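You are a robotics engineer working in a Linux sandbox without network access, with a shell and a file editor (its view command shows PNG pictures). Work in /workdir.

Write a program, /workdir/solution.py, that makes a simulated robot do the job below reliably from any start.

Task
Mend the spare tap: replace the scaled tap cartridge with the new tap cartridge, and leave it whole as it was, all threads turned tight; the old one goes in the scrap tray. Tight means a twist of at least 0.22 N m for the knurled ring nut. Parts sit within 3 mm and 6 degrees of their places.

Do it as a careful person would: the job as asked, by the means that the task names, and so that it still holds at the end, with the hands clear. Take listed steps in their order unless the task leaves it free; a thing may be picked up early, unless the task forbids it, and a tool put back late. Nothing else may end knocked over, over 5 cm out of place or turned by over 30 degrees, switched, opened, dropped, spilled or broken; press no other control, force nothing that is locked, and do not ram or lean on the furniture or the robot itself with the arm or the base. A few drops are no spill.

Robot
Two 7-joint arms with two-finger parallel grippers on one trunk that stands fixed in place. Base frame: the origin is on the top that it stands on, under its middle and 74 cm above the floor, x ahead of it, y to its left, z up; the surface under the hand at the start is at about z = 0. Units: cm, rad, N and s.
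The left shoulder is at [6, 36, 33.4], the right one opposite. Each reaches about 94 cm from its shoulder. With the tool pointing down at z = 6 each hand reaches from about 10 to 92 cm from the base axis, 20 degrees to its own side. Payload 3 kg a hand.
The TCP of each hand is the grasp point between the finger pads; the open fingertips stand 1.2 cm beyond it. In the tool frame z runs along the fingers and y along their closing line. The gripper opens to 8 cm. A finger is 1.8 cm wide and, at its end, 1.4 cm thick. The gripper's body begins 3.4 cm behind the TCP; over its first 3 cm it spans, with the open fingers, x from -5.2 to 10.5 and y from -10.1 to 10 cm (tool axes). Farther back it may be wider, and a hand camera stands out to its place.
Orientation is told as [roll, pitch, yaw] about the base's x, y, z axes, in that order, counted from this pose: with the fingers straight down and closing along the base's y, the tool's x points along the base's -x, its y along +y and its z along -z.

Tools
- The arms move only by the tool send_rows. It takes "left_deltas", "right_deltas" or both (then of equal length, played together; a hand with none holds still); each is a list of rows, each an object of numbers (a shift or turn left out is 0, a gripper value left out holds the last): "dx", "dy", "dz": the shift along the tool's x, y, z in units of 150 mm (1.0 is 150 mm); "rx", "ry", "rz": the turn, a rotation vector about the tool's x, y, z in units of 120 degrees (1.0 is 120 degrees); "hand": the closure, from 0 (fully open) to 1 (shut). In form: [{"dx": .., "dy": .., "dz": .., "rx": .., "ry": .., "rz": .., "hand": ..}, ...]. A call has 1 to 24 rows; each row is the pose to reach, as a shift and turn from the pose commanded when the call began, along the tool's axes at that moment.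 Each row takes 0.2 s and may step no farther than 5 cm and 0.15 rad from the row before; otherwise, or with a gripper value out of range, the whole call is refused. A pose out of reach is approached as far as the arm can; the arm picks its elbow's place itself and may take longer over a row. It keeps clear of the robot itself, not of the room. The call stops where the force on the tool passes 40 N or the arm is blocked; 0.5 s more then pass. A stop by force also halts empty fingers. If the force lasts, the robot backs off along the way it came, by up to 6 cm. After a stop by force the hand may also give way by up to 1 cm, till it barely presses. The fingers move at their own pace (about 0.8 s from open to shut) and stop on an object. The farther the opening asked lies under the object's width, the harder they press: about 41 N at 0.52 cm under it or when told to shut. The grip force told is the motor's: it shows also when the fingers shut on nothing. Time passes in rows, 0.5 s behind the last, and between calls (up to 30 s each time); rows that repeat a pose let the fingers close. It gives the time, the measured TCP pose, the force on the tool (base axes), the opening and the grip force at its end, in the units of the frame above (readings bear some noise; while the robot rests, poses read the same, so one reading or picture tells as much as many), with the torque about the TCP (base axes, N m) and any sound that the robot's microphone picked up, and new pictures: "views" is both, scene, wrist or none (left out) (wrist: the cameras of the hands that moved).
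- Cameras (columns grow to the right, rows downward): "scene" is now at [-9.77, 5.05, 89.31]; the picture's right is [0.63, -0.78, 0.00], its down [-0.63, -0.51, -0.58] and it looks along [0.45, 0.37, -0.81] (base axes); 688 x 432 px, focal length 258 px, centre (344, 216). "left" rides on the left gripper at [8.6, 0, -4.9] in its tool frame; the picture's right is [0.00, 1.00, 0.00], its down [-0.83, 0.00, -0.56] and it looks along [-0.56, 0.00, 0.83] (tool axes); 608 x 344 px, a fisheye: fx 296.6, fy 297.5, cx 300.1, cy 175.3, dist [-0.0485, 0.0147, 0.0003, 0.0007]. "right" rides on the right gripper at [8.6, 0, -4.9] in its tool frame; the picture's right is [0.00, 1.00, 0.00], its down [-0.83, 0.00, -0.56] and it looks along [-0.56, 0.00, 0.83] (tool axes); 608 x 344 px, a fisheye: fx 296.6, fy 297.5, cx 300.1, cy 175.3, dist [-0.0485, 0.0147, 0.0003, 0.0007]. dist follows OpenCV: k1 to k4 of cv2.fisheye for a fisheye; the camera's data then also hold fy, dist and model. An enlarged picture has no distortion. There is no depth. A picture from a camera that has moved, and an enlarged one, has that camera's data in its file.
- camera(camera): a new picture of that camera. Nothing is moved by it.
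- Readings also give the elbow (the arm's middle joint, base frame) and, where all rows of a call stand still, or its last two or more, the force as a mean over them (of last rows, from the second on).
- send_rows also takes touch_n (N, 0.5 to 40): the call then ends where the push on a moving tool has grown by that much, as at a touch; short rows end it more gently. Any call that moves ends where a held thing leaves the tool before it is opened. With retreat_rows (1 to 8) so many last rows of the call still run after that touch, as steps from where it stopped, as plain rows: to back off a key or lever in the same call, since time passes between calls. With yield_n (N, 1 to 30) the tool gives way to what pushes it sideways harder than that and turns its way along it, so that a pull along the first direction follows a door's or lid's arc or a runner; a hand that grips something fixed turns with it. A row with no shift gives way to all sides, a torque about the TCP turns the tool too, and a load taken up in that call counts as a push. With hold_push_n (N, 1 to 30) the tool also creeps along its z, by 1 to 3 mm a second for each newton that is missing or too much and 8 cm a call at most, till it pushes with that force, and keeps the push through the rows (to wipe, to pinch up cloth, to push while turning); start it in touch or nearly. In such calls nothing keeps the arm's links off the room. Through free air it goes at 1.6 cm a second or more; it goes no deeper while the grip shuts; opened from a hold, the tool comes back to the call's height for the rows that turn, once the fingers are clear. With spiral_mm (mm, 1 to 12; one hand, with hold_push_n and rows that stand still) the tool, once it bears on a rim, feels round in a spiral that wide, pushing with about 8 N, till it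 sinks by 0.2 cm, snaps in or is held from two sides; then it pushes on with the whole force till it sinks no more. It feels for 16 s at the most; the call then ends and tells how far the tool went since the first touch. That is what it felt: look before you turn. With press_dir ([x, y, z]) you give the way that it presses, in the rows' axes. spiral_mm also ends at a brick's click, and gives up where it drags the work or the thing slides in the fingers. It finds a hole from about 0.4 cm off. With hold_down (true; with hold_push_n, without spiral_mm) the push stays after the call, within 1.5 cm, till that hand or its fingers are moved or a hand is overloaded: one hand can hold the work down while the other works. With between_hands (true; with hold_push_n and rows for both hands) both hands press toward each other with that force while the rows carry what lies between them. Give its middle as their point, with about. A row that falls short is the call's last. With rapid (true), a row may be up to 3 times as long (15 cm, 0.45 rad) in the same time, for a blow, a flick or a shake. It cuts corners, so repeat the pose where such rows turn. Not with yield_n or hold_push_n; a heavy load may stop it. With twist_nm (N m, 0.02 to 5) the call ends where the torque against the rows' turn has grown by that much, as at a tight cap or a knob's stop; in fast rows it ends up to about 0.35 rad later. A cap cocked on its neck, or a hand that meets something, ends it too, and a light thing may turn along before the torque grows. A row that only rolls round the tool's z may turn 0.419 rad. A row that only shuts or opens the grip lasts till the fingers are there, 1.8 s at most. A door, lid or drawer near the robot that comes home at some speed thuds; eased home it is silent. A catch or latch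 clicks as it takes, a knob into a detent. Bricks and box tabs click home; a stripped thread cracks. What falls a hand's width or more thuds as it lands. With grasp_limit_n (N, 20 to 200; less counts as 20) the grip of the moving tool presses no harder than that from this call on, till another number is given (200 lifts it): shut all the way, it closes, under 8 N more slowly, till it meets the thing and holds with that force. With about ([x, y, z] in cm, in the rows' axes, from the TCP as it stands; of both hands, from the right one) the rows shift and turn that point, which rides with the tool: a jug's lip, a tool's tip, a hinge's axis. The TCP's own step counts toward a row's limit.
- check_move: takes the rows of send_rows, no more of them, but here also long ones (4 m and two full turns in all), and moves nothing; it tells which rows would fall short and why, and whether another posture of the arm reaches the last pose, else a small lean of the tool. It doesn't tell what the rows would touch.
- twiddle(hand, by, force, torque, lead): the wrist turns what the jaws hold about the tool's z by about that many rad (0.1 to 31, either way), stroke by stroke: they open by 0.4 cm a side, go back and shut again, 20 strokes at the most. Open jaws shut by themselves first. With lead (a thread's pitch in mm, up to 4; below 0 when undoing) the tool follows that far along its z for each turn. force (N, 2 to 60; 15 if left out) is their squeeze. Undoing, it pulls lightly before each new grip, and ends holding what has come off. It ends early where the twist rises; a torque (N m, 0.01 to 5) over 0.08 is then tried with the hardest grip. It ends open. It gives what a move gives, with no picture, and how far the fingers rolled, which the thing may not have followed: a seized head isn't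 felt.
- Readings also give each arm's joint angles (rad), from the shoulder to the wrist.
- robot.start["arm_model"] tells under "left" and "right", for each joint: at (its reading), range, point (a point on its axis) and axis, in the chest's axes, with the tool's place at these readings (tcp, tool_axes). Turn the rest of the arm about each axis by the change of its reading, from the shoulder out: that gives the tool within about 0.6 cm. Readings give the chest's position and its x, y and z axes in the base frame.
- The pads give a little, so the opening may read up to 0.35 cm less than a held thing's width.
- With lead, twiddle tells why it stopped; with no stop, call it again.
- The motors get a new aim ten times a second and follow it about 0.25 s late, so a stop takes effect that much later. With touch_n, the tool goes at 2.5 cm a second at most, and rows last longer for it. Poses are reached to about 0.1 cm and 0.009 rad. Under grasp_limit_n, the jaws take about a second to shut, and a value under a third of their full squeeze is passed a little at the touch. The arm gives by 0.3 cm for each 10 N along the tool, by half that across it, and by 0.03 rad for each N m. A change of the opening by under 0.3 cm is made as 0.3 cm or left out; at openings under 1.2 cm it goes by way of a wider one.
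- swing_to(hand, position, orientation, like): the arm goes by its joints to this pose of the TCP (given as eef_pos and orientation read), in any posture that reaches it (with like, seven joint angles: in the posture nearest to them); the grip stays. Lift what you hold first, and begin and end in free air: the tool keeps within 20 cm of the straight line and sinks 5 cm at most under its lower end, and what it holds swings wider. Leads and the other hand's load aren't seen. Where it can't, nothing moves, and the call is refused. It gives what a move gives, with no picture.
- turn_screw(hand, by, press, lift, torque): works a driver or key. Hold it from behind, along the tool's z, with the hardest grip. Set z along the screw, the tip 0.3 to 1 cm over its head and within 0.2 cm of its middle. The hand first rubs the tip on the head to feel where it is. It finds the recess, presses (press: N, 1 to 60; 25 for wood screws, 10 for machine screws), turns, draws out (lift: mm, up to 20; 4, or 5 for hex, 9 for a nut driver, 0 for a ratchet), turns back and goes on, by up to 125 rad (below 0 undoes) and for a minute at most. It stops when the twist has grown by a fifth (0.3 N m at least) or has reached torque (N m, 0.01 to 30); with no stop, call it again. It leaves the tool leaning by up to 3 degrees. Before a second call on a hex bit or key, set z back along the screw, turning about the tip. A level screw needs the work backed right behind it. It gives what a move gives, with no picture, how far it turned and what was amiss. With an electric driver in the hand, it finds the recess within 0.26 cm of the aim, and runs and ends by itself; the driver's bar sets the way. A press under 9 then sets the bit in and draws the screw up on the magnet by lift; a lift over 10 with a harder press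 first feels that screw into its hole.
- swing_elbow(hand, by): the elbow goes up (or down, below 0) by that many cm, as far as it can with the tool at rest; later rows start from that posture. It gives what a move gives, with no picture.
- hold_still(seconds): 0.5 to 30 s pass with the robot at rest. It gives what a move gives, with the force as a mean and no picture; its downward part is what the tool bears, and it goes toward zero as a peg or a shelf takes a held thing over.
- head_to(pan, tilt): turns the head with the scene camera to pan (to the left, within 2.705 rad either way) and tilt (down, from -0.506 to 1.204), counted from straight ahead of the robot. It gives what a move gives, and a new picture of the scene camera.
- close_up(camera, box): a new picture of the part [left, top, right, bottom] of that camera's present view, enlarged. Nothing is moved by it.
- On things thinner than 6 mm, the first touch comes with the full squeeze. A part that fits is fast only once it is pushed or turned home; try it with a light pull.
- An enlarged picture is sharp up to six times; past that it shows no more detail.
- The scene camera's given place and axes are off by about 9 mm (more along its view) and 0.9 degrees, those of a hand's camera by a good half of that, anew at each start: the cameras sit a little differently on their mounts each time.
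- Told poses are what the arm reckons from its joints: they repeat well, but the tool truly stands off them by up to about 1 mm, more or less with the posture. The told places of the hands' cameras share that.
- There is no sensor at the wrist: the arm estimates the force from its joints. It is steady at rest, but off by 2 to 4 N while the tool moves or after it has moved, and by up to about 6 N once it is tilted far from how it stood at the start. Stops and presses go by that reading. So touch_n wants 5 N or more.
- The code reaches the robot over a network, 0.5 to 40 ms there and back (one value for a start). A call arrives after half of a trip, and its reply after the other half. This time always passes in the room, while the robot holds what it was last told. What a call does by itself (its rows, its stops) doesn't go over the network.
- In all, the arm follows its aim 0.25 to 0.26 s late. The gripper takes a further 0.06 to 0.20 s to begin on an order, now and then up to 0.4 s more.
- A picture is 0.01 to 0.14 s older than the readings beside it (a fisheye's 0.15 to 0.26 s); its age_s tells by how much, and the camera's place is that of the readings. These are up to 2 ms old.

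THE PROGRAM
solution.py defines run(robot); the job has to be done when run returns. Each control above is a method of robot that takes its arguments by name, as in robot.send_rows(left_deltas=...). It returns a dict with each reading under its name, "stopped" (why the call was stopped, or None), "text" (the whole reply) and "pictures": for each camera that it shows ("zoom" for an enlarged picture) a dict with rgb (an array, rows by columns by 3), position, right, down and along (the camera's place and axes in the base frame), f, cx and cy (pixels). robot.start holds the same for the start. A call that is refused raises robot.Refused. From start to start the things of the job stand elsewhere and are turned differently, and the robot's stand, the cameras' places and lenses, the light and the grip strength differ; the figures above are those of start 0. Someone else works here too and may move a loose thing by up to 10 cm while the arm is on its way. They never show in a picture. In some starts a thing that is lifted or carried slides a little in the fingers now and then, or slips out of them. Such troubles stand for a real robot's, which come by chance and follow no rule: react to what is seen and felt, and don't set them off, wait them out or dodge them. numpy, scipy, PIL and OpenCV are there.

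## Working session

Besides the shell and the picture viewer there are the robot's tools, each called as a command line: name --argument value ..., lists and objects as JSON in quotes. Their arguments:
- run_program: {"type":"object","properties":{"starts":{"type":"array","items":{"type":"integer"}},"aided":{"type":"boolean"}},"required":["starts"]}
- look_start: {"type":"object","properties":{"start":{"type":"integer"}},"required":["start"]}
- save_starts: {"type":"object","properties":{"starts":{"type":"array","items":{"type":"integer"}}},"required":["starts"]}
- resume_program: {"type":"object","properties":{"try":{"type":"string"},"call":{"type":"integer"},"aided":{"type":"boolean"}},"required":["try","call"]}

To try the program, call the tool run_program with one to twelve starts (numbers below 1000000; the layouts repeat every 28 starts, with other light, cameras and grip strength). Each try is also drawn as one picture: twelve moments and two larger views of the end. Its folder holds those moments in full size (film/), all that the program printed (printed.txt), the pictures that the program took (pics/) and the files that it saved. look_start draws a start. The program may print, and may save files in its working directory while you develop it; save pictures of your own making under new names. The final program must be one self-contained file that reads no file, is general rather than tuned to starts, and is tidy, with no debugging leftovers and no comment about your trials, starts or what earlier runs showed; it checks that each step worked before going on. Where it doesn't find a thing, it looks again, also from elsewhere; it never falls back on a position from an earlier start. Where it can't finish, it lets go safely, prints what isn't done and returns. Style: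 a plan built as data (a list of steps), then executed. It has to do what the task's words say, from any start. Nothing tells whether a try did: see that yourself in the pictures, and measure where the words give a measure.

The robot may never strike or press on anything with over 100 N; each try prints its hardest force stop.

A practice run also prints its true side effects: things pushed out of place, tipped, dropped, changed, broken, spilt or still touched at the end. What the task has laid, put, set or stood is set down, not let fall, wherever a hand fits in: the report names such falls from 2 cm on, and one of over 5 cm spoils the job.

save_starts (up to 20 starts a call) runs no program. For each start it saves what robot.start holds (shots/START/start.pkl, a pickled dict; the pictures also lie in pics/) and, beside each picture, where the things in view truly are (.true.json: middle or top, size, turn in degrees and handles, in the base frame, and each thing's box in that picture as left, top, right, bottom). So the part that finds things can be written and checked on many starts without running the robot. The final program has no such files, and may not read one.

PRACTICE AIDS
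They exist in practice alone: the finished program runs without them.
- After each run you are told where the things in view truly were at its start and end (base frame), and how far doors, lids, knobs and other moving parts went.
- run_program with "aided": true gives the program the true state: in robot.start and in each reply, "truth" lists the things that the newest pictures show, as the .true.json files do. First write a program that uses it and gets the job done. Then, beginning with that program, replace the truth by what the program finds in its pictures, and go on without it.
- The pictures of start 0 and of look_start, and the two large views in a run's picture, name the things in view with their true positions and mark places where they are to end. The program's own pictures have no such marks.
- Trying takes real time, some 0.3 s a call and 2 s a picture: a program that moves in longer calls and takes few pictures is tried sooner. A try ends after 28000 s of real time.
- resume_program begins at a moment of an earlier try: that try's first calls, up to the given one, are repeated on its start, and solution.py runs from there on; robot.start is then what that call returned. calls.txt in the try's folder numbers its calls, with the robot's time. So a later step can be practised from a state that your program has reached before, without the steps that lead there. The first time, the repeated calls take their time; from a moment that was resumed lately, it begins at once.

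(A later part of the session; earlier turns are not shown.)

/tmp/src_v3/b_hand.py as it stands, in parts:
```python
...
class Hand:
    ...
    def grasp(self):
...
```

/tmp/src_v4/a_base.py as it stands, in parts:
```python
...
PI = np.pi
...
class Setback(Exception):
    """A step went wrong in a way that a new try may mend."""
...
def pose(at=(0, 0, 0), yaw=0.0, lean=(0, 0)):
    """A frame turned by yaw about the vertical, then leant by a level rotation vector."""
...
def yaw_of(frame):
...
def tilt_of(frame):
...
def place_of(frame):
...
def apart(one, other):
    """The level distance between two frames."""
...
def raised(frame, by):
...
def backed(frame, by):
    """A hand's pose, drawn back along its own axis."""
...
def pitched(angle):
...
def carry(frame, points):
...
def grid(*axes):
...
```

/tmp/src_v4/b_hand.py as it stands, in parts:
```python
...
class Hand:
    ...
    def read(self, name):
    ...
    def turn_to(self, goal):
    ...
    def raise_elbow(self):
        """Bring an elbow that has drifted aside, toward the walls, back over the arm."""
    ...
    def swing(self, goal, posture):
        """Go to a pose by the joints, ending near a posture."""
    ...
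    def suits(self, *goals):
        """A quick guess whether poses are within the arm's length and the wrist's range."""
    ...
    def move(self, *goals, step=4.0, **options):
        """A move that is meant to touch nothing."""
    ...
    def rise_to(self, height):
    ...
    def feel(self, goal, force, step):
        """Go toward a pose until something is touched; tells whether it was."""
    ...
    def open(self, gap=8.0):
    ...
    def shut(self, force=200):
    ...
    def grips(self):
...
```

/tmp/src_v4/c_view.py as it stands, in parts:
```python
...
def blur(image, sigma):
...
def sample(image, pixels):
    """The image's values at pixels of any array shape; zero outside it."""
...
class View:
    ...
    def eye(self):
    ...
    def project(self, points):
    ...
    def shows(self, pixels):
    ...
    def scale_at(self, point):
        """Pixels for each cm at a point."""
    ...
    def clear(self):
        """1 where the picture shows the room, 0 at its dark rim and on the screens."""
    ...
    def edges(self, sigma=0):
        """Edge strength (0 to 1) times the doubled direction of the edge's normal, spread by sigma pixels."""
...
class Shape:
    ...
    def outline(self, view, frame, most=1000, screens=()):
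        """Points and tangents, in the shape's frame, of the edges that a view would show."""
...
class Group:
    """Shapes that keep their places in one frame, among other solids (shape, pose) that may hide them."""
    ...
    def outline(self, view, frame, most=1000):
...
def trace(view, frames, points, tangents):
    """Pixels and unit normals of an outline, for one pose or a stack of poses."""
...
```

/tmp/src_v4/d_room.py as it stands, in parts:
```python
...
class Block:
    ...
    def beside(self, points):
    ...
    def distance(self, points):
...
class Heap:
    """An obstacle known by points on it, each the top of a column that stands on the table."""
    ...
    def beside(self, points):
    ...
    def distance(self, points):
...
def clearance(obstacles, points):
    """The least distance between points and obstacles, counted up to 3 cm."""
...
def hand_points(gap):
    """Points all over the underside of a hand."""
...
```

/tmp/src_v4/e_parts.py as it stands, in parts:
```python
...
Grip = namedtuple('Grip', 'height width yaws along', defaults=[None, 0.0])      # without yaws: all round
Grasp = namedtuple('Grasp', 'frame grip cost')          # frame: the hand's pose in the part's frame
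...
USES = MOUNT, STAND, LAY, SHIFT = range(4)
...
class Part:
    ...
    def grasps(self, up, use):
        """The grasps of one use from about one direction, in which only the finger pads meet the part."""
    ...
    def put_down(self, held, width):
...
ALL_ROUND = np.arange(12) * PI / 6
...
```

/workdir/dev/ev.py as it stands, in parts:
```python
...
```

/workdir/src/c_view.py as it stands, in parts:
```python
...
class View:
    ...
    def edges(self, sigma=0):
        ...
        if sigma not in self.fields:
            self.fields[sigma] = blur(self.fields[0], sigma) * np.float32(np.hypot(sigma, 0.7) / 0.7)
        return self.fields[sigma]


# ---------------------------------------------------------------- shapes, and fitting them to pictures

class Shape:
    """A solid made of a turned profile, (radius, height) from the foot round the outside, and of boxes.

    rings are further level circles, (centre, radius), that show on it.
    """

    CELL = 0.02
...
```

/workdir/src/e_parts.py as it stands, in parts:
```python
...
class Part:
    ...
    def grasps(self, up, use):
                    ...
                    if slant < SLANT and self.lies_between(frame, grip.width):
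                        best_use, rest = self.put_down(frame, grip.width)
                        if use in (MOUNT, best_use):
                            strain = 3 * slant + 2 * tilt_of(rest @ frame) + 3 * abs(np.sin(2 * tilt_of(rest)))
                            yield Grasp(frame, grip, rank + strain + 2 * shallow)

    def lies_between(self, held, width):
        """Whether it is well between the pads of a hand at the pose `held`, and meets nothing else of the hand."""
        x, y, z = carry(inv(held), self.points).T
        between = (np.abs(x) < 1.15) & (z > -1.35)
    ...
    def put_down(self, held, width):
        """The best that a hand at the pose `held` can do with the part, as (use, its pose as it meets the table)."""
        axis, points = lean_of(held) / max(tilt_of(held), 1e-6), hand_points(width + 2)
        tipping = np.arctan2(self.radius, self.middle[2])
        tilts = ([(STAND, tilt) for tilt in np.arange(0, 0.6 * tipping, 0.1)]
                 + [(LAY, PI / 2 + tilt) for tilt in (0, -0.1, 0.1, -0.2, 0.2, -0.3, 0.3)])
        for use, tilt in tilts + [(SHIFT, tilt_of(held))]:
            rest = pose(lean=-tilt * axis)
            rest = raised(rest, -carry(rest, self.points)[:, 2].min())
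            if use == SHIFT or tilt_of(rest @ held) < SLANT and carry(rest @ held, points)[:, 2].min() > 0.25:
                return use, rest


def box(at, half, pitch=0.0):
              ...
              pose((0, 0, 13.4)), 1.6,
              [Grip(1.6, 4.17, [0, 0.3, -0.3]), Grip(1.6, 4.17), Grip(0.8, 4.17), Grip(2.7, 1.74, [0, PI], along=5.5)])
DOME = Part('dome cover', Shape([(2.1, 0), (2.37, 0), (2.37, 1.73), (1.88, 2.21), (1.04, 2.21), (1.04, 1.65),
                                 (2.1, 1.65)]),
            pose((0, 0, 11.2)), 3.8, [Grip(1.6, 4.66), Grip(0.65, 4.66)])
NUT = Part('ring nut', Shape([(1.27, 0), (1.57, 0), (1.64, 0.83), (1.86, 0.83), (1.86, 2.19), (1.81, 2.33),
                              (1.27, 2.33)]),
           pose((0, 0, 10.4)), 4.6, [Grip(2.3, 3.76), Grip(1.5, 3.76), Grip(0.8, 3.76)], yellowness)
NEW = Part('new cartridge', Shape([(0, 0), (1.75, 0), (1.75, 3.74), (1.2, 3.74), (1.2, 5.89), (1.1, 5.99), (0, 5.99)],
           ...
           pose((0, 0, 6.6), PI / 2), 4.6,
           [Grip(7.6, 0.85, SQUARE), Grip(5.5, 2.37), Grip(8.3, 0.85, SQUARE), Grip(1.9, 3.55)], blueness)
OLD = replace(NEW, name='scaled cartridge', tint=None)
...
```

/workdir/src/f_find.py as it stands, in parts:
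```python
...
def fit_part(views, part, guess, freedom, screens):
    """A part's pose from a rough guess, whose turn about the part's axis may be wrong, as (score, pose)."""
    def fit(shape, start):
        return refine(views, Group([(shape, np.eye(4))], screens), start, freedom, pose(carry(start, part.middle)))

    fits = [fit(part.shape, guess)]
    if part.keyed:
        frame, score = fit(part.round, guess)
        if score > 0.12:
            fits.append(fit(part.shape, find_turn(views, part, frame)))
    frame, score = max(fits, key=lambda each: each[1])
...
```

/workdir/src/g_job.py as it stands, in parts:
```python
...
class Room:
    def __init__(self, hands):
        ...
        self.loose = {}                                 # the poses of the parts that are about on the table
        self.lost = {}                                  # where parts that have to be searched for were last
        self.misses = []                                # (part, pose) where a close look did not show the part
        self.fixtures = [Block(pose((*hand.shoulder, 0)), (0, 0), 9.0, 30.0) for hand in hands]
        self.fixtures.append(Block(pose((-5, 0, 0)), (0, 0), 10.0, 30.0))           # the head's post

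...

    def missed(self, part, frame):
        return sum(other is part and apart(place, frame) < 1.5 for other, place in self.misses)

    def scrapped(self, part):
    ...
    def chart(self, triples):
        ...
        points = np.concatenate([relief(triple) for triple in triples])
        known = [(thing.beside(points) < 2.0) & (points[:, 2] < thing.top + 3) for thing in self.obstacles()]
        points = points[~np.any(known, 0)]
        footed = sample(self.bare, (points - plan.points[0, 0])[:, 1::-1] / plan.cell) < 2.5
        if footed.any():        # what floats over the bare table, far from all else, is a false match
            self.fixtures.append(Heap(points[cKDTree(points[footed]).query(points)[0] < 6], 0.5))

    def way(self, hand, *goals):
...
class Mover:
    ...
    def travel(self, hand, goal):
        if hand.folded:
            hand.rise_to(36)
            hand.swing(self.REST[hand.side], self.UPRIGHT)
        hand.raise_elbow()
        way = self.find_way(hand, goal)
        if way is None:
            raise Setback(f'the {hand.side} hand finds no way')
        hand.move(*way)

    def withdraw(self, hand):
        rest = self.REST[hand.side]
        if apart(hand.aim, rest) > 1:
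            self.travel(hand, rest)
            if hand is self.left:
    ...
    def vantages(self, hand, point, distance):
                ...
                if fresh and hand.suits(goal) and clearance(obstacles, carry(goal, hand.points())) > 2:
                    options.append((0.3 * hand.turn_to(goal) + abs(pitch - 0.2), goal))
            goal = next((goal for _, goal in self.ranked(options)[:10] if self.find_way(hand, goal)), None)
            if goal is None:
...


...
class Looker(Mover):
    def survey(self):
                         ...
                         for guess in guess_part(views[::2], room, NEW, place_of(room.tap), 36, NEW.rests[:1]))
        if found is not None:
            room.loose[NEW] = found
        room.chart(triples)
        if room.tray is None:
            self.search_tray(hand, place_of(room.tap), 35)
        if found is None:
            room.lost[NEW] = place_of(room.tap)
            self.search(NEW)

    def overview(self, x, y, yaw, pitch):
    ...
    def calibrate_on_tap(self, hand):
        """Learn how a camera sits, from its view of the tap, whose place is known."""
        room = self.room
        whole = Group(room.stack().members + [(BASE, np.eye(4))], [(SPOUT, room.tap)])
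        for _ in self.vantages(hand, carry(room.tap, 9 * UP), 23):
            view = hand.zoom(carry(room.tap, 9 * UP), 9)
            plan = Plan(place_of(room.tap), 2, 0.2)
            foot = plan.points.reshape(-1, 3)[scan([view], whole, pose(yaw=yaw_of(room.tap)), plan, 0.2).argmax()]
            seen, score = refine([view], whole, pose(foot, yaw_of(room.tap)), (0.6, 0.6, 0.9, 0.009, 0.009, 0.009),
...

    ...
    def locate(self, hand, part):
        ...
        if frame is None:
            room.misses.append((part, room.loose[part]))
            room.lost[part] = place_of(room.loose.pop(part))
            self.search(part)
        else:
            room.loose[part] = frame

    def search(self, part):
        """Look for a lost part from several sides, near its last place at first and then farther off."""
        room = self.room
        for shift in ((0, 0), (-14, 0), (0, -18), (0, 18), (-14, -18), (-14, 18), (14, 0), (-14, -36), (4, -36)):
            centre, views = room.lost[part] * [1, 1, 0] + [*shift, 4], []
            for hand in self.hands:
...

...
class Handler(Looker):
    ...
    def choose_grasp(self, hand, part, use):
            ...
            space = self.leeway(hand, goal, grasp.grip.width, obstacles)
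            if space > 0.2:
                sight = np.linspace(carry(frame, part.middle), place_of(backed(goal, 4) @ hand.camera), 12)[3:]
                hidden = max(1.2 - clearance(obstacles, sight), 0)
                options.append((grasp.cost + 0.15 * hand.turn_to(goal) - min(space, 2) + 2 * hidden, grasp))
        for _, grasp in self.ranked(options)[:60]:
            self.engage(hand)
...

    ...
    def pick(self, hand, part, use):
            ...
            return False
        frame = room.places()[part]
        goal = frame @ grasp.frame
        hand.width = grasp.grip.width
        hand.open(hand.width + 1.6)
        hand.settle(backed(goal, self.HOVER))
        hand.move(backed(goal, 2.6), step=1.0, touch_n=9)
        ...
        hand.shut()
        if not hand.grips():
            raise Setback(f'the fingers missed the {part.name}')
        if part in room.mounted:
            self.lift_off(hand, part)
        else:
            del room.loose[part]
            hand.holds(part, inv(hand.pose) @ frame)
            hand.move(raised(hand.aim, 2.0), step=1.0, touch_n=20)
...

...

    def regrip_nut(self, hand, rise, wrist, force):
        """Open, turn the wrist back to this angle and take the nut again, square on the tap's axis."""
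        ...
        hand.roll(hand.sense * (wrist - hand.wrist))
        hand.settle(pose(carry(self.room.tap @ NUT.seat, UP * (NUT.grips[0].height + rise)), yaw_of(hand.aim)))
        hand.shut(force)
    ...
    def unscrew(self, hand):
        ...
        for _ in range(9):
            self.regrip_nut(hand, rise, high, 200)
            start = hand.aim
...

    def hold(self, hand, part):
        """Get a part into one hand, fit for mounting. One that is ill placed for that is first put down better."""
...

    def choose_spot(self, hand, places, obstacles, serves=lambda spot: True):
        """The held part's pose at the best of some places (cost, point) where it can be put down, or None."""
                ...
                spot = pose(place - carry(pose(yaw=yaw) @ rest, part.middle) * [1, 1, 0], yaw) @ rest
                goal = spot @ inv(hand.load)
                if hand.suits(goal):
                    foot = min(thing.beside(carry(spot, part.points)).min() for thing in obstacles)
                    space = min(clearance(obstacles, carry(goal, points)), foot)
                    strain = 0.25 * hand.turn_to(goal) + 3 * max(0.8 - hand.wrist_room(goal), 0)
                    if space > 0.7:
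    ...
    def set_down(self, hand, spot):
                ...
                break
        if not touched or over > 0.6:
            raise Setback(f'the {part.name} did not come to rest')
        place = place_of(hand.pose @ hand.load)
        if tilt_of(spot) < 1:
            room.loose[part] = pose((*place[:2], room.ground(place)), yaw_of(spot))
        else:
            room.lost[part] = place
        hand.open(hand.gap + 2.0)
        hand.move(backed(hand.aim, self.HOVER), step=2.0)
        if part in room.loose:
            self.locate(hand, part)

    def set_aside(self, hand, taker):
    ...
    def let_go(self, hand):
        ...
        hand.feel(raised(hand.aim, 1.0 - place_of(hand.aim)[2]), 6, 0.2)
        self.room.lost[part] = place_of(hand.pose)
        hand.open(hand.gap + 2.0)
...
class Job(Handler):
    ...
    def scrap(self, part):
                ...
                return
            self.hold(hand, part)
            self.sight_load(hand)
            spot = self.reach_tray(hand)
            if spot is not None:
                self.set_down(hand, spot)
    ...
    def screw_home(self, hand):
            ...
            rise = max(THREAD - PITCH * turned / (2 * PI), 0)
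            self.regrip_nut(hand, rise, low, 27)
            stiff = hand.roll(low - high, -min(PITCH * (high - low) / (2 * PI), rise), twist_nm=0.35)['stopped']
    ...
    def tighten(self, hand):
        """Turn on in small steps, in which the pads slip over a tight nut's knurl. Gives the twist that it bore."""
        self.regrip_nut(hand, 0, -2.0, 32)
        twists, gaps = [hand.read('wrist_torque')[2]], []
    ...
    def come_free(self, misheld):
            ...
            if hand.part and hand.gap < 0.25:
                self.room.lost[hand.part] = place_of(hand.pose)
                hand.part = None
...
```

```bash
cd /workdir; cat > dev/feas.py <<'EOF'
"""How often has a fallen part no grasp?"""
exec(open('/workdir/dev/env.py').read())
import glob,os,collections
def rests_of(part,rng):
    yaw=rng.uniform(0,2*PI)
    if part in (NEW,OLD): kind=rng.choice(['side','up'],p=[0.85,0.15])
    else: kind=rng.choice(['side','up','down'],p=[0.15,0.55,0.3])
    if kind=='up': r=pose()
    elif kind=='down': r=part.rests[-1]
    else: r=part.rests[1]@pose(yaw=PI/2 if part is HANDLE else rng.uniform(1,2*PI-1))
    return kind,pose(yaw=yaw)@r
def cases(count,seed=0):
    rng=np.random.default_rng(seed)
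    runs=[os.path.basename(d) for d in sorted(glob.glob('/workdir/runs/027*')) if 'mended' in open(d+'/printed.txt').read()]
    for run in runs:
        L=load(run); ev=evs(run)
        moments=[e for e in ev if e['name']=='travel:right' and L[e['n0']]['state']['hands']['right']['part']]
        for e in [moments[i] for i in rng.choice(len(moments),count)]:
            job=job_at(run,e['n0']); room=job.room; hand=job.right; part=hand.part; hand.part=None
            if part is None: continue
            a,b=place_of(hand.pose),e['state']['hands']['right']['pose'][:3,3]
            for _ in range(50):
                kind,rest=rests_of(part,rng)
                p=(a+(b-a)*np.clip(rng.uniform(-0.5,1.1),0,1)+rng.normal(0,4.5,3))*[1,1,0]
                f=pose(p)@rest; pts=carry(f,part.points)
                g=room.ground(pts)
                if np.ptp(g)>0: continue
                f=raised(f,g[0]); pts=carry(f,part.points)
                if min(o.distance(pts[pts[:,2]>g[0]+0.3]).min() for o in room.obstacles(part))>0: break
            else: continue
            room.loose[part]=f
            yield run,job,part,kind,f
def best_use(job,part,margin=0.2,hands=None):
    room=job.room; f=room.loose[part]; obstacles=room.obstacles(part)
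    for use in USES:
        for hand in hands or job.hands:
            for g in job.grasps(hand,part,f[2,:3],use):
                if job.leeway(hand,f@g.frame,g.grip.width,obstacles)>margin: return use
    return None
if __name__=='__main__':
    C=collections.defaultdict(collections.Counter); ims=[]
    for run,job,part,kind,f in cases(int(sys.argv[1])):
        u=best_use(job,part); C[part.name,kind][u]+=1
        if u is None:
            print(run,part.name,kind,carry(inv(job.room.tap),carry(f,part.middle)).round(1),'tray' if job.room.in_tray(place_of(f)) else '',{p.name:round(apart(g,f),1) for p,g in job.room.loose.items() if p is not part and apart(g,f)<9},'margin0:',best_use(job,part,-0.1),flush=True)
    for k in sorted(C): print(k,dict(C[k]))
EOF
timeout 550 python3 dev/feas.py 14
```

```text
027_start12 ring nut side [ 2.7 13.6  1.9]  {} margin0: 1
027_start12 new cartridge side [ -1.9 -10.1   1.8]  {} margin0: 1
027_start14 scaled cartridge side [-17.6   0.4   1.8]  {} margin0: 1
027_start14 scaled cartridge side [-4.5  8.8  1.8]  {'handle': np.float64(4.2), 'dome cover': np.float64(7.9)} margin0: 1
027_start16 dome cover down [-15.9  -8.7   1.1]  {} margin0: 2
027_start16 new cartridge side [-3.5 21.8  1.7]  {} margin0: 1
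027_start17 ring nut side [-31.9  -4.3   1.9]  {} margin0: 1
027_start17 dome cover side [-15.9  18.7   2.4]  {'handle': np.float64(5.8)} margin0: 1
027_start17 handle up [ 7.6 -8.   1.3]  {} margin0: 0
027_start17 scaled cartridge side [-2.9  9.5  1.8]  {} margin0: 1
027_start17 handle side [9.4 6.3 2.1]  {} margin0: 1
027_start18 dome cover down [ 1.1 17.5  1.1]  {} margin0: 2
027_start18 dome cover side [-2.5 -9.   2.4]  {'handle': np.float64(8.7)} margin0: 1
027_start18 new cartridge side [9.5 6.6 1.8]  {} margin0: 1
027_start19 new cartridge side [ 5.  15.   1.8]  {} margin0: 1
027_start19 ring nut side [-16.4  -3.3   1.9]  {} margin0: 1
027_start19 new cartridge side [ 0.  11.8  1.8]  {} margin0: 1
027_start22 dome cover up [ 9.2 -4.1  1.1]  {} margin0: 0
027_start22 handle up [-14.9   9.1   1.3]  {} margin0: 0
027_start22 handle side [-9.1 16.1  2.1]  {} margin0: 1
027_start22 dome cover up [-6.6 19.3  1.1]  {} margin0: 0
027_start24 handle up [-0.4 13.   1.3]  {} margin0: 1
027_start24 dome cover up [ 5.  11.7  1.1]  {} margin0: 0
027_start24 new cartridge side [7.6 7.4 1.7]  {} margin0: 1
027_start24 new cartridge side [4.  8.6 1.7]  {} margin0: 1
027_start24 dome cover down [-9.6 -2.4  1.1]  {} margin0: 2
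027_start24 handle side [-0.5  9.2  2.1]  {} margin0: 1
027_start25 scaled cartridge side [7.4 8.9 1.7]  {} margin0: 1
027_start25 handle up [-14.3  17.4   1.3]  {} margin0: 1
027_start25 ring nut side [-25.8   2.3   1.9]  {} margin0: 1
027_start25 handle side [-3.2 18.7  2.1]  {} margin0: 1
027_start26 dome cover up [-5.8 19.9  1.1]  {} margin0: 0
027_start26 new cartridge side [-9.4  4.7  1.8]  {'handle': np.float64(5.9)} margin0: 1
027_start26 new cartridge side [-0.8 10.5  1.8]  {} margin0: 1
027_start26 new cartridge side [-5.  16.9  1.8]  {} margin0: 1
027_start6 dome cover down [-4.5 -7.   1.1]  {} margin0: 2
027_start6 scaled cartridge side [-3.4 24.2  1.8]  {} margin0: 1
027_start6 dome cover up [-4.9 13.7  1.5] tray {} margin0: 0
027_start6 new cartridge side [-8.6  0.8  1.8]  {'handle': np.float64(5.0), 'ring nut': np.float64(7.9)} margin0: 1
027_start6 scaled cartridge side [ 8.6 10.1  1.8]  {'new cartridge': np.float64(4.6)} margin0: 1
('dome cover', np.str_('down')) {3: 7, None: 4}
('dome cover', np.str_('side')) {1: 4, None: 2}
('dome cover', np.str_('up')) {1: 6, 0: 11, None: 5}
('handle', np.str_('down')) {2: 5, 3: 1}
('handle', np.str_('side')) {1: 2, None: 4, 2: 1}
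('handle', np.str_('up')) {0: 9, 1: 7, None: 4}
('new cartridge', np.str_('side')) {2: 10, None: 11, 1: 3}
('new cartridge', np.str_('up')) {0: 3, 1: 4}
('ring nut', np.str_('down')) {3: 9, 2: 5}
('ring nut', np.str_('side')) {None: 4, 1: 1}
('ring nut', np.str_('up')) {0: 11, 1: 4}
('scaled cartridge', np.str_('side')) {None: 6, 2: 3}
('scaled cartridge', np.str_('up')) {0: 6, 1: 2}
```

```bash
cd /workdir; python3 - <<'EOF'
import re
s=open('dev/feas.py').read()
s=s[:s.index("if __name__")]+'''
def reasons(job,part):
    room=job.room; frame=room.loose[part]; obstacles=room.obstacles(part); out=[]
    names=['base','clamp','body','spout','armR','armL','post']+['relief']*(len(room.fixtures)>3)+[p.name[:4] for p in room.places() if p is not part]+['tray']*4
    for hand in job.hands:
        c=collections.Counter(); best=-9
        for use in USES:
            for g in job.grasps(hand,part,frame[2,:3],use):
                goal=frame@g.frame; pts=hand_points(g.grip.width+1.6)
                if carry(goal,pts)[:,2].min()<0.2+room.ground(place_of(goal)): continue
                elif not hand.suits(goal): c['suits']+=1
                else:
                    d=[min(clearance([o],carry(backed(goal,by),pts)) for by in (0,2,4)) for o in obstacles]; best=max(best,min(d))
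                    c[names[np.argmin(d)]]+=1
        out.append(f'{hand.side[0]} {dict(c.most_common(4))} {best:.2f}'.replace("'",''))
    return ' | '.join(out)
if __name__=='__main__':
    C=collections.defaultdict(collections.Counter); ims=[]
    for run,job,part,kind,f in cases(int(sys.argv[1])):
        u=best_use(job,part); C[part.name,str(kind)][u]+=1
        if u is None:
            print(run[9:],part.name[:6],kind,carry(f,part.middle)[:2].round(0),'tap',place_of(job.room.tap)[:2].round(0),reasons(job,part),flush=True)
    for k in sorted(C): print(k,dict(C[k]))
'''
open('dev/feas.py','w').write(s)
EOF
timeout 550 python3 dev/feas.py 14 | head -42
```

```text
12 ring n side [22. 28.] tap [35. 25.] r {armL: 105, body: 57} -0.22 | l {suits: 135, body: 27} -0.52
12 new ca side [46. 24.] tap [35. 25.] r {relief: 29, suits: 25, body: 23, clamp: 6} 0.10 | l {suits: 45, relief: 33, clamp: 4, body: 1} 0.10
14 scaled side [35.  8.] tap [35. 25.] r {suits: 50, relief: 27, body: 6} 0.11 | l {suits: 51, relief: 32} 0.03
14 scaled side [27. 21.] tap [35. 25.] r {body: 79, suits: 19, new : 9, base: 6} 0.03 | l {suits: 101, body: 11, dome: 1} -0.01
16 dome c down [44. 10.] tap [35. 25.] r {relief: 152, suits: 59, body: 3, hand: 2} 0.14 | l {relief: 113, suits: 103} -0.09
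16 new ca side [14. 22.] tap [35. 25.] r {suits: 46, armL: 31, scal: 6} 0.05 | l {suits: 75, tray: 4, armL: 2, scal: 2} 0.03
17 ring n side [40.  4.] tap [35. 36.] r {relief: 99, suits: 63} -0.03 | l {relief: 95, suits: 67} -0.03
17 dome c side [17. 19.] tap [35. 35.] r {hand: 61, suits: 38, tray: 13, body: 4} 0.10 | l {suits: 104, post: 4, tray: 4, body: 4} -0.16
17 handle up [43. 43.] tap [35. 35.] r {suits: 163, body: 2} -1.93 | l {suits: 103, relief: 40, body: 12, spout: 6} 0.17
17 scaled side [26. 32.] tap [35. 35.] r {suits: 28, body: 22, tray: 18, armL: 15} 0.15 | l {suits: 75, body: 11} -1.63
17 handle side [29. 45.] tap [35. 35.] r {suits: 23, body: 2, base: 1} -0.09 | l {suits: 25, body: 1} -1.89
18 dome c down [13. 27.] tap [30. 25.] r {armL: 157, suits: 59} -1.15 | l {suits: 212, armL: 4} -2.39
18 dome c side [39. 23.] tap [30. 25.] r {body: 68, suits: 48} -1.64 | l {suits: 87, body: 29} 0.03
18 new ca side [24. 35.] tap [30. 25.] r {armL: 40, body: 31, suits: 12} -1.21 | l {suits: 71, body: 12} -1.38
19 new ca side [21. 30.] tap [35. 25.] r {armL: 111, suits: 14, body: 13, base: 1} -0.01 | l {suits: 132, body: 6, armL: 1} -0.70
19 ring n side [39.  9.] tap [35. 25.] r {suits: 99, tray: 44, body: 19} -0.19 | l {suits: 105, tray: 57} -0.16
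19 new ca side [24. 26.] tap [35. 25.] r {suits: 48, body: 18, armL: 17} -0.28 | l {suits: 66, body: 17} -1.61
22 dome c up [35. 40.] tap [31. 30.] r {suits: 195, body: 30, scal: 1, armL: 1} -0.03 | l {suits: 173, body: 30, base: 13, spout: 6} -0.01
22 handle up [21. 16.] tap [31. 31.] r {tray: 71, suits: 68, body: 26} -0.07 | l {suits: 143, tray: 15, post: 2, relief: 1} -0.09
22 handle side [14. 22.] tap [31. 31.] r {armL: 26} -2.56 | l {suits: 26} -9.00
22 dome c up [11. 24.] tap [31. 31.] r {armL: 167, suits: 61} -0.31 | l {suits: 221, armL: 5, post: 2} -0.71
24 handle up [22. 30.] tap [35. 31.] r {armL: 79, suits: 72, body: 9, dome: 3} 0.18 | l {suits: 154, body: 7, armL: 1} -0.22
24 dome c up [24. 36.] tap [35. 31.] r {armL: 124, suits: 78, body: 21, spout: 3} 0.09 | l {suits: 212, body: 14, new : 2} -0.02
24 new ca side [28. 38.] tap [35. 31.] r {body: 47, suits: 46, base: 16, spout: 10} 0.02 | l {suits: 104, body: 11, spout: 4} 0.00
24 new ca side [27. 35.] tap [35. 31.] r {armL: 41, body: 37, spout: 5} 0.14 | l {suits: 67, body: 16} -1.16
24 dome c down [38. 21.] tap [35. 31.] r {body: 99, suits: 58, relief: 25, tray: 24} 0.03 | l {suits: 142, body: 39, tray: 21, base: 8} -0.12
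24 handle side [26. 30.] tap [35. 31.] r {suits: 17, body: 9} -1.14 | l {suits: 14, body: 12} -1.76
25 scaled side [27. 43.] tap [35. 36.] r {suits: 72, body: 9, base: 2} -1.26 | l {suits: 75, body: 7, base: 1} -1.26
25 handle up [18. 21.] tap [35. 36.] r {armL: 115, suits: 40, tray: 8, body: 2} -0.17 | l {suits: 153, tray: 4, body: 4, post: 1} -0.20
25 ring n side [33. 10.] tap [36. 36.] r {suits: 90, relief: 60, tray: 12} -0.00 | l {suits: 87, relief: 75} -0.10
25 handle side [17. 32.] tap [36. 36.] r {armL: 19, suits: 7} -4.14 | l {suits: 26} -9.00
26 dome c up [16. 25.] tap [35. 30.] r {armL: 152, suits: 67, scal: 6, tray: 2} 0.19 | l {suits: 218, tray: 4, armL: 4, scal: 1} 0.12
26 new ca side [31. 21.] tap [35. 30.] r {body: 76, armL: 26, tray: 25, suits: 20} -0.20 | l {suits: 119, body: 28} -1.46
26 new ca side [25. 30.] tap [35. 30.] r {suits: 50, body: 28, armL: 5} -1.05 | l {suits: 71, body: 12} -1.49
26 new ca side [18. 26.] tap [35. 30.] r {armL: 68, tray: 5, body: 5, base: 3} 0.15 | l {suits: 77, body: 5, tray: 1} -0.29
6 dome c down [42. 21.] tap [35. 25.] r {body: 90, suits: 67, relief: 34, base: 14} 0.04 | l {suits: 134, body: 33, relief: 28, base: 17} 0.04
6 scaled side [11. 22.] tap [35. 26.] r {armL: 65, suits: 22} -0.90 | l {suits: 81, post: 6} -4.27
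6 dome c up [22. 21.] tap [35. 25.] r {tray: 121, suits: 60, armL: 26, body: 20} -0.13 | l {suits: 190, tray: 26, body: 12} -0.12
6 new ca side [35. 17.] tap [35. 26.] r {body: 73, suits: 10} -0.89 | l {suits: 46, body: 37} -0.96
6 scaled side [25. 34.] tap [35. 26.] r {armL: 26, suits: 24, body: 24, tray: 7} 0.11 | l {suits: 71, body: 12} -0.78
('dome cover', 'down') {3: 7, None: 4}
('dome cover', 'side') {1: 4, None: 2}
```

```bash
cd /workdir; cat > /tmp/q.py <<'EOF'
exec(open('/workdir/dev/env.py').read())
from slide import truth
run='028_start22'; L=load(run); ev=evs(run)
for e in ev:
    if e['n0']>250 and e['name'].split(':')[0] in('find_fallen','sight_part'):
        f=e['res']; print(e['name'],e['n'],None if f is None else (carry(f,OLD.middle),f[:3,2]),max(e['fits']))
for r in L[250:]:
    t=truth(r,'scaled cartridge')
    if t and r['n']%20==0: print(r['n'],t['centre'],t['yaw'],t['tilt'])
EOF
python3 /tmp/q.py; python3 dev/ev.py 028_start22 6 | awk '/approach:right:scaled cartridge 271/,/come_free 340/' | cut -c1-110 | head -50
```

```text
find_fallen:scaled cartridge 270 (array([30.68, 30.39, 14.3 ]), array([0., 0., 1.])) 0.43
sight_part:right:scaled cartridge 275 (array([30.61, 30.42, 14.3 ]), array([0., 0., 1.])) 0.2
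sight_part:right:scaled cartridge 280 None 0.13
find_fallen:scaled cartridge 295 None 0.23
find_fallen:scaled cartridge 306 None 0.26
find_fallen:scaled cartridge 322 (array([30.6 , 30.42, 14.2 ]), array([-0.  , -0.01,  1.  ])) 0.52
sight_part:right:scaled cartridge 327 None 0.11
find_fallen:scaled cartridge 356 None 0.26
find_fallen:scaled cartridge 370 (array([28.26, 27.72,  3.75]), array([0.01, 1.  , 0.03])) 0.38
sight_part:left:scaled cartridge 375 (array([28.07, 27.75,  3.75]), array([0.  , 1.  , 0.03])) 0.34
sight_part:left:scaled cartridge 380 (array([28.04, 28.19,  3.75]), array([0.01, 1.  , 0.03])) 0.23
sight_part:left:scaled cartridge 392 (array([28.03, 27.76,  3.74]), array([-0.01,  1.  ,  0.03])) 0.35
sight_part:left:scaled cartridge 396 (array([28.04, 28.14,  3.74]), array([0.01, 1.  , 0.03])) 0.24
sight_part:left:scaled cartridge 408 (array([28.04, 27.75,  3.74]), array([-0.01,  1.  ,  0.03])) 0.35
sight_part:left:scaled cartridge 412 (array([28.06, 28.14,  3.74]), array([-0.  ,  1.  ,  0.03])) 0.24
260 [34.1, 2.2, 1.7] -111.0 90
300 [34.1, 2.2, 1.7] -111.0 90
320 [34.1, 2.2, 1.7] -111.0 90
360 [34.1, 2.2, 1.7] -111.0 90
      approach:right:scaled cartridge 271-339 t=518 cpu=62.7 0.52 Setback('the right hand finds no way')
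        choose_grasp:right:scaled cartridge 271-271 t=376 cpu=0.0  
          engage:right 271-270 t=376 cpu=0.0  
        travel:right 272-273 t=398 cpu=0.0  
        locate:right:scaled cartridge 274-275 t=399 cpu=0.9 0.2 
          sight_part:right:scaled cartridge 274-275 t=399 cpu=0.9 0.2 
        choose_grasp:right:scaled cartridge 276-276 t=399 cpu=0.0  
          engage:right 276-275 t=399 cpu=0.0  
        travel:right 277-278 t=403 cpu=0.0  
        locate:right:scaled cartridge 279-322 t=485 cpu=61.2 0.52 
          sight_part:right:scaled cartridge 279-280 t=404 cpu=0.8 0.13 
          search:scaled cartridge 281-322 t=485 cpu=60.4 0.52 
        choose_grasp:right:scaled cartridge 323-323 t=485 cpu=0.0  
          engage:right 323-322 t=485 cpu=0.0  
        travel:right 324-325 t=508 cpu=0.0  
        locate:right:scaled cartridge 326-339 t=518 cpu=0.4 0.11 Setback('the right hand finds no way')
          sight_part:right:scaled cartridge 326-327 t=509 cpu=0.3 0.11 
          search:scaled cartridge 328-339 t=518 cpu=0.1  Setback('the right hand finds no way')
come_free 340-341 t=521 cpu=0.0  
```

```bash
cd /workdir; cat dev/ed.py; cat > /tmp/e.py <<'EOF'
import sys; sys.path.insert(0,'/workdir/dev')
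from ed import *
# ---- parts
sub('e_parts',
"""                        best_use, rest = self.put_down(frame, grip.width)
                        if use in (MOUNT, best_use):
                            strain = 3 * slant + 2 * tilt_of(rest @ frame) + 3 * abs(np.sin(2 * tilt_of(rest)))
                            yield Grasp(frame, grip, rank + strain + 2 * shallow)
""",
"""                        best_use, rest = self.put_down(frame, grip.width)
                        if use in (MOUNT, best_use):
                            strain = 3 * slant + 2 * tilt_of(rest @ frame) + 3 * abs(np.sin(2 * tilt_of(rest)))
                            yield Grasp(frame, grip, rank + strain + 2 * (shallow + self.lowest(rest)))

    def lowest(self, frame):
        return carry(frame, self.points)[:, 2].min()
""",
"""        \"\"\"The best that a hand at the pose `held` can do with the part, as (use, its pose as it meets the table).\"\"\"
""",
"""        \"\"\"The best that a hand at the pose `held` can do with the part, as (use, its pose when it is let go).

        To lay it on its side, a hand that would meet the table first may let go a little over it.
        \"\"\"
""",
"""        tilts = ([(STAND, tilt) for tilt in np.arange(0, 0.6 * tipping, 0.1)]
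                 + [(LAY, PI / 2 + tilt) for tilt in (0, -0.1, 0.1, -0.2, 0.2, -0.3, 0.3)])
        for use, tilt in tilts + [(SHIFT, tilt_of(held))]:
            rest = pose(lean=-tilt * axis)
            rest = raised(rest, -carry(rest, self.points)[:, 2].min())
            if use == SHIFT or tilt_of(rest @ held) < SLANT and carry(rest @ held, points)[:, 2].min() > 0.25:
                return use, rest
""",
"""        tilts = ([(STAND, tilt) for tilt in np.arange(0, 0.6 * tipping, 0.1)]
                 + [(LAY, PI / 2 + tilt) for tilt in (0, -0.15, -0.3, 0.05, 0.1)])
        for use, tilt in tilts + [(SHIFT, tilt_of(held))]:
            rest = pose(lean=-tilt * axis)
            rest = raised(rest, -self.lowest(rest))
            lift = max(0.22 - carry(rest @ held, points)[:, 2].min(), 0)
            if use == SHIFT or tilt_of(rest @ held) < SLANT and lift <= (1.8 if use == LAY else 0):
                return use, raised(rest, lift)
""",
"[Grip(1.6, 4.17, [0, 0.3, -0.3]), Grip(1.6, 4.17), Grip(0.8, 4.17), Grip(2.7, 1.74, [0, PI], along=5.5)])",
"[Grip(1.5, 4.17, [0, 0.3, -0.3]), Grip(1.5, 4.17), Grip(0.8, 4.17), Grip(2.7, 1.74, [0, PI], along=5.5)])",
"[Grip(1.6, 4.66), Grip(0.65, 4.66)]", "[Grip(1.5, 4.66), Grip(0.65, 4.66)]",
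"[Grip(2.3, 3.76), Grip(1.5, 3.76), Grip(0.8, 3.76)]", "[Grip(1.85, 3.76), Grip(1.3, 3.76), Grip(0.8, 3.76)]",
"[Grip(7.6, 0.85, SQUARE),", "[Grip(7.5, 0.85, SQUARE),")

# ---- views
sub('c_view',
"""            self.fields[sigma] = blur(self.fields[0], sigma) * np.float32(np.hypot(sigma, 0.7) / 0.7)
        return self.fields[sigma]
""",
"""            self.fields[sigma] = blur(self.fields[0], sigma) * np.float32(np.hypot(sigma, 0.7) / 0.7)
        return self.fields[sigma]

    def discount(self, solids):
        \"\"\"Weaken the edges of known solids (shape, pose), so that they are not taken for something else.\"\"\"
        weight = np.ones(self.rgb.shape[:2], np.float32)
        for shape, at in solids:
            radius = int(np.ceil(0.17 * self.scale_at(place_of(at))))
            for pixel in self.project(carry(at, shape.outline(self, at, 5000, solids)[0])):
                cv2.circle(weight, np.rint(pixel).astype(int).tolist(), radius, 0.2, -1)
        self.fields = {0: self.edges() * weight[..., None]}
""")

sub('f_find',
"""    def fit(shape, start):
        return refine(views, Group([(shape, np.eye(4))], screens), start, freedom, pose(carry(start, part.middle)))

    fits = [fit(part.shape, guess)]
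""",
"""    def fit(shape, start):
        return refine(views, Group([(shape, np.eye(4))], screens), start, freedom, pose(carry(start, part.middle)))

    views = [view for view in views if view.shows(view.project(carry(guess, part.points))).mean() > 0.7]
    if not views:
        return 0.0, guess
    fits = [fit(part.shape, guess)]
""")

# ---- room
sub('g_job',
"""        self.lost = {}                                  # where parts that have to be searched for were last
        self.misses = []                                # (part, pose) where a close look did not show the part
""",
"""        self.last = {}                                  # where each part was for certain: a search begins there
        self.misses = []                                # (part, pose) where a part was not found after all
        self.snags = []                                 # hand poses at which the present part was not got
""",
"""    def missed(self, part, frame):
        return sum(other is part and apart(place, frame) < 1.5 for other, place in self.misses)
""",
"""    def miss(self, part):
        self.misses.append((part, self.loose.pop(part)))

    def missed(self, part, frame):
        return sum(other is part and apart(place, frame) < 1.5 for other, place in self.misses)

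    def snagged(self, goal):
        return sum(apart(goal, snag) < 2.5 and np.trace(goal[:3, :3].T @ snag[:3, :3]) > 2.75 for snag in self.snags)

    def renew_tray(self, views):
        corners = carry(self.tray, grid(*[(-half, half) for half in TRAY_HALF], [0]))
        whole = [view for view in views if view.shows(view.project(corners)).all()]
        tray = find_tray(whole, place_of(self.tray), 12) if whole else None
        if tray is not None:
            self.tray = tray
""",
"""        known = [(thing.beside(points) < 2.0) & (points[:, 2] < thing.top + 3) for thing in self.obstacles()]
        points = points[~np.any(known, 0)]
        footed = sample(self.bare, (points - plan.points[0, 0])[:, 1::-1] / plan.cell) < 2.5
        if footed.any():        # what floats over the bare table, far from all else, is a false match
            self.fixtures.append(Heap(points[cKDTree(points[footed]).query(points)[0] < 6], 0.5))
""",
"""        points = points[np.min([thing.beside(points) for thing in self.obstacles()], 0) > 2.0]
        footed = sample(self.bare, (points - plan.points[0, 0])[:, 1::-1] / plan.cell) < 2.5
        footed &= points[:, 2] < 13
        if footed.any():        # what floats over the bare table, far from all else, is a false match
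            for _ in range(3):
                footed = cKDTree(points[footed]).query(points)[0] < 4
            self.fixtures.append(Heap(points[footed], 0.5))
""",
"""        if hand.folded:
            hand.rise_to(36)
            hand.swing(self.REST[hand.side], self.UPRIGHT)
        hand.raise_elbow()
        way = self.find_way(hand, goal)
        if way is None:
            raise Setback(f'the {hand.side} hand finds no way')
        hand.move(*way)
""",
"""        hand.raise_elbow()
        way = None if hand.folded else self.find_way(hand, goal)
        if way is None:
            hand.rise_to(36)
            hand.swing(self.REST[hand.side], self.UPRIGHT)
            way = self.find_way(hand, goal)
        if way is None:
            raise Setback(f'the {hand.side} hand finds no way')
        hand.move(*way)
""",
"""                    options.append((0.3 * hand.turn_to(goal) + abs(pitch - 0.2), goal))
""",
"""                    sight = np.linspace(point, place_of(goal @ hand.camera), 16)[3:]
                    hidden = max(1.5 - clearance(obstacles, sight), 0)
                    options.append((0.3 * hand.turn_to(goal) + abs(pitch - 0.2) + hidden, goal))
""",
"""        if found is not None:
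            room.loose[NEW] = found
        room.chart(triples)
        if room.tray is None:
            self.search_tray(hand, place_of(room.tap), 35)
        if found is None:
            room.lost[NEW] = place_of(room.tap)
            self.search(NEW)
""",
"""        room.last[NEW] = place_of(room.tap if found is None else found)
        if found is not None:
            room.loose[NEW] = found
        room.chart(triples)
        if room.tray is None:
            self.search_tray(hand, place_of(room.tap), 35)
        if found is None:
            self.search(NEW)
""",
"""            room.misses.append((part, room.loose[part]))
            room.lost[part] = place_of(room.loose.pop(part))
            self.search(part)
        else:
            room.loose[part] = frame
""",
"""            room.miss(part)
            self.search(part)
        else:
            room.loose[part] = frame

    def inspect(self, part):
        \"\"\"Look at a loose part from close by.\"\"\"
        for hand in self.hands:
            self.engage(hand)
            for _ in self.vantages(hand, carry(self.room.loose[part], part.middle), 21):
                return self.locate(hand, part)
""",
"centre, views = room.lost[part] *", "centre, views = room.last[part] *",
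"""                room.loose[part] = frame
                del room.lost[part]
                return
""",
"""                room.loose[part] = frame
                return
""",
"""        room = self.room
        guesses = guess_part(views, room, part, centre, 13, part.rests)[:10]
""",
"""        room = self.room
        room.renew_tray(views)
        for view in views:
            view.discount(room.solids())
        guesses = guess_part(views, room, part, centre, 13, part.rests)[:10]
""",
"""            if space > 0.2:
                sight = np.linspace(carry(frame, part.middle), place_of(backed(goal, 4) @ hand.camera), 12)[3:]
                hidden = max(1.2 - clearance(obstacles, sight), 0)
                options.append((grasp.cost + 0.15 * hand.turn_to(goal) - min(space, 2) + 2 * hidden, grasp))
""",
"""            if space > 0.2 and (part in room.mounted or room.snagged(goal) < 2):
                sight = np.linspace(carry(frame, part.middle), place_of(backed(goal, 4) @ hand.camera), 12)[3:]
                doubt = max(1.2 - clearance(obstacles, sight), 0) + room.snagged(goal)
                options.append((grasp.cost + 0.15 * hand.turn_to(goal) - min(space, 2) + 2 * doubt, grasp))
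""",
"""        frame = room.places()[part]
        goal = frame @ grasp.frame
        hand.width = grasp.grip.width
""",
"""        frame = room.places()[part]
        goal = raised(frame @ grasp.frame, THREAD if part is NUT and part in room.mounted else 0)
        room.snags.append(goal)
        hand.width = grasp.grip.width
""",
"""        if not hand.grips():
            raise Setback(f'the fingers missed the {part.name}')
        if part in room.mounted:
""",
"""        if not hand.grips():
            if part in room.loose:
                room.miss(part)
            raise Setback(f'the fingers missed the {part.name}')
        room.snags.clear()
        if part in room.mounted:
""",
"""    def regrip_nut(self, hand, rise, wrist, force):""", """    def regrip_nut(self, hand, wrist, force):""",
"UP * (NUT.grips[0].height + rise))", "UP * (NUT.grips[0].height + THREAD))",
"self.regrip_nut(hand, rise, high, 200)", "self.regrip_nut(hand, high, 200)",
"self.regrip_nut(hand, rise, low, 27)", "self.regrip_nut(hand, low, 27)",
"self.regrip_nut(hand, 0, -2.0, 32)", "self.regrip_nut(hand, -2.0, 32)",
"""        if not touched or over > 0.6:
            raise Setback(f'the {part.name} did not come to rest')
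        place = place_of(hand.pose @ hand.load)
        if tilt_of(spot) < 1:
            room.loose[part] = pose((*place[:2], room.ground(place)), yaw_of(spot))
        else:
            room.lost[part] = place
        hand.open(hand.gap + 2.0)
        hand.move(backed(hand.aim, self.HOVER), step=2.0)
        if part in room.loose:
            self.locate(hand, part)
""",
"""        if upright and not touched or over > 0.6:
            raise Setback(f'the {part.name} did not come to rest')
        room.last[part] = place = place_of(hand.pose @ hand.load)
        if upright:
            room.loose[part] = pose((*place[:2], room.ground(place)), yaw_of(spot))
        hand.open(hand.gap + 2.0)
        hand.move(backed(hand.aim, self.HOVER), step=2.0)
        if upright:
            self.locate(hand, part)
        else:
            self.search(part)
""",
"""        goal = spot @ inv(hand.load)
        hand.move(raised(goal, 0.6), step=1.0, touch_n=8)
        for _ in range(2):
            touched = hand.feel(raised(goal, -0.6), 6, 0.12)
""",
"""        goal, upright = spot @ inv(hand.load), tilt_of(spot) < 1
        hand.move(raised(goal, 0.6), step=1.0, touch_n=8)
        for _ in range(2):
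            touched = hand.feel(raised(goal, -0.6 * upright), 6, 0.12)
""",
"self.room.lost[part] = place_of(hand.pose)", "self.room.last[part] = place_of(hand.pose)",
"self.room.lost[hand.part] = place_of(hand.pose)", "self.room.last[hand.part] = place_of(hand.pose)",
"""            self.hold(hand, part)
            self.sight_load(hand)
            spot = self.reach_tray(hand)
""",
"""            self.hold(hand, part, (MOUNT, LAY, STAND, SHIFT))
            self.sight_load(hand)
            spot = self.reach_tray(hand)
""")
between('g_job', "    def hold(self, hand, part):", "    def choose_spot(", '''    def hold(self, hand, part, uses=(MOUNT,)):
        """Get a part into one hand, in a grasp of these uses. One that is ill placed is first put down better."""
        wanted = [(hand, use) for use in uses]
        others = [(each, use) for use in USES[1:] for each in self.hands if (each, use) not in wanted]
        for _ in range(7):
            holder = next((each for each in self.hands if each.part is part), None)
            if holder is None:
                holder, use = self.take(part, wanted + others)
                if (holder, use) in wanted:
                    return
            self.set_aside(holder, hand)
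        raise Setback(f'the {part.name} could not be taken squarely')

    def take(self, part, choices):
        """Pick a part up by the first choice (hand, use) that has a grasp for it; gives that choice."""
        room = self.room
        for remedy in (self.inspect, self.push_free, self.inspect, self.push_free, None):
            if part not in room.places():
                self.search(part)
            for hand, use in choices[:1] if part in room.mounted else choices:
                if self.pick(hand, part, use):
                    return hand, use
            if remedy and part in room.loose:
                remedy(part)
        raise Setback(f'no hand can get at the {part.name}')

    def pushes(self, part):
        """Ways (cost, hand, its first pose, the shift) to push a loose part to where it is easier to grip."""
        room, frame = self.room, self.room.loose[part]
        obstacles, points, middle = room.obstacles(part), carry(frame, part.points), carry(frame, part.middle)
        ground, tips, itself = room.ground(middle), hand_points(0), Heap(points, 0.25)
        grasps = [grasp for use in USES for grasp in part.grasps(frame[2, :3], use)]
        start = min(clearance(obstacles, points[points[:, 2] > ground + 0.5]), 0.3)
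        for heading in ALL_ROUND:
            way, length = pose(yaw=heading)[:3, 0], 0
            while length < 7 and clearance(obstacles, points[points[:, 2] > ground + 0.5] + (length + 1) * way) >= start:
                length += 1
            if length < 2:
                continue
            end = pose(length * way) @ frame
            ease = sum(self.leeway(hand, end @ grasp.frame, grasp.grip.width, obstacles) > 0.6
                       for hand in self.hands for grasp in grasps[::len(grasps) // 40 + 1])
            ease += 0.3 * min(thing.beside(carry(end, part.middle)) for thing in obstacles if thing.top > 5)
            behind = -((points - middle) @ way)[np.abs(np.cross(points - middle, way)[:, 2]) < 1.4].min()
            for yaw, pitch in grid(ALL_ROUND, (-0.3, 0, 0.4, 0.8)):
                turn = pose(yaw=yaw) @ pitched(pitch)
                tip = carry(turn, tips[tips[:, 2] < -1])
                place = middle - way * (behind + 0.6 + np.ptp(tip @ way) / 2) - tip.mean(0)
                first = pose((*place[:2], ground + 0.5 - carry(turn, tips)[:, 2].min())) @ turn
                last = pose((length + 0.6) * way) @ first
                space = min(clearance(obstacles + [itself], carry(backed(first, by), tips)) for by in (0, 2, 4))
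                if space > 0.25 and tip[:, 2].min() < carry(turn, tips)[:, 2].min() + 0.5:
                    for hand in self.hands:
                        if hand.suits(first, last) and clearance(obstacles, carry(last, tips)) > 0.25:
                            yield abs(pitch) - min(space, 0.6) - np.sqrt(ease), hand, first, last

    def push_free(self, part):
        """Push a part that no hand can grip a little way over the table, with shut fingers."""
        room = self.room
        for _, hand, first, last in self.ranked(self.pushes(part))[:30]:
            self.engage(hand)
            if self.find_way(hand, backed(first, self.HOVER), first, last, backed(last, self.HOVER)):
                self.travel(hand, backed(first, self.HOVER))
                hand.shut()
                room.last[part] = place_of(room.loose.pop(part))
                if not hand.feel(first, 9, 0.6):
                    hand.feel(last, 10, 0.5)
                hand.move(backed(hand.aim, self.HOVER), step=2.0)
                hand.open()
                return

''')
EOF
python3 /tmp/e.py; grep -n "lost" src/*.py dev/hook.py dev/env.py | cut -c1-160
```

```text
def sub(path,*pairs):
    path='/workdir/src/'+path+'.py'; s=open(path).read()
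    for a,b in zip(pairs[::2],pairs[1::2]):
        assert s.count(a)==1,(s.count(a),a)
        s=s.replace(a,b)
    open(path,'w').write(s)
def between(path,a,b,new):
    path='/workdir/src/'+path+'.py'; s=open(path).read()
    assert s.count(a)==1,(s.count(a),a)
    i=s.index(a); j=s.index(b,i+len(a)) if b else len(s)
    open(path,'w').write(s[:i]+new+s[j:])
src/g_job.py:300:        """Look for a lost part from several sides, near its last place at first and then farther off."""
dev/hook.py:18:    return dict(tap=j.room.tap, tray=j.room.tray, loose={p.name: f for p, f in j.room.loose.items()}, mounted=[p.name for p in j.room.mounted], l
```

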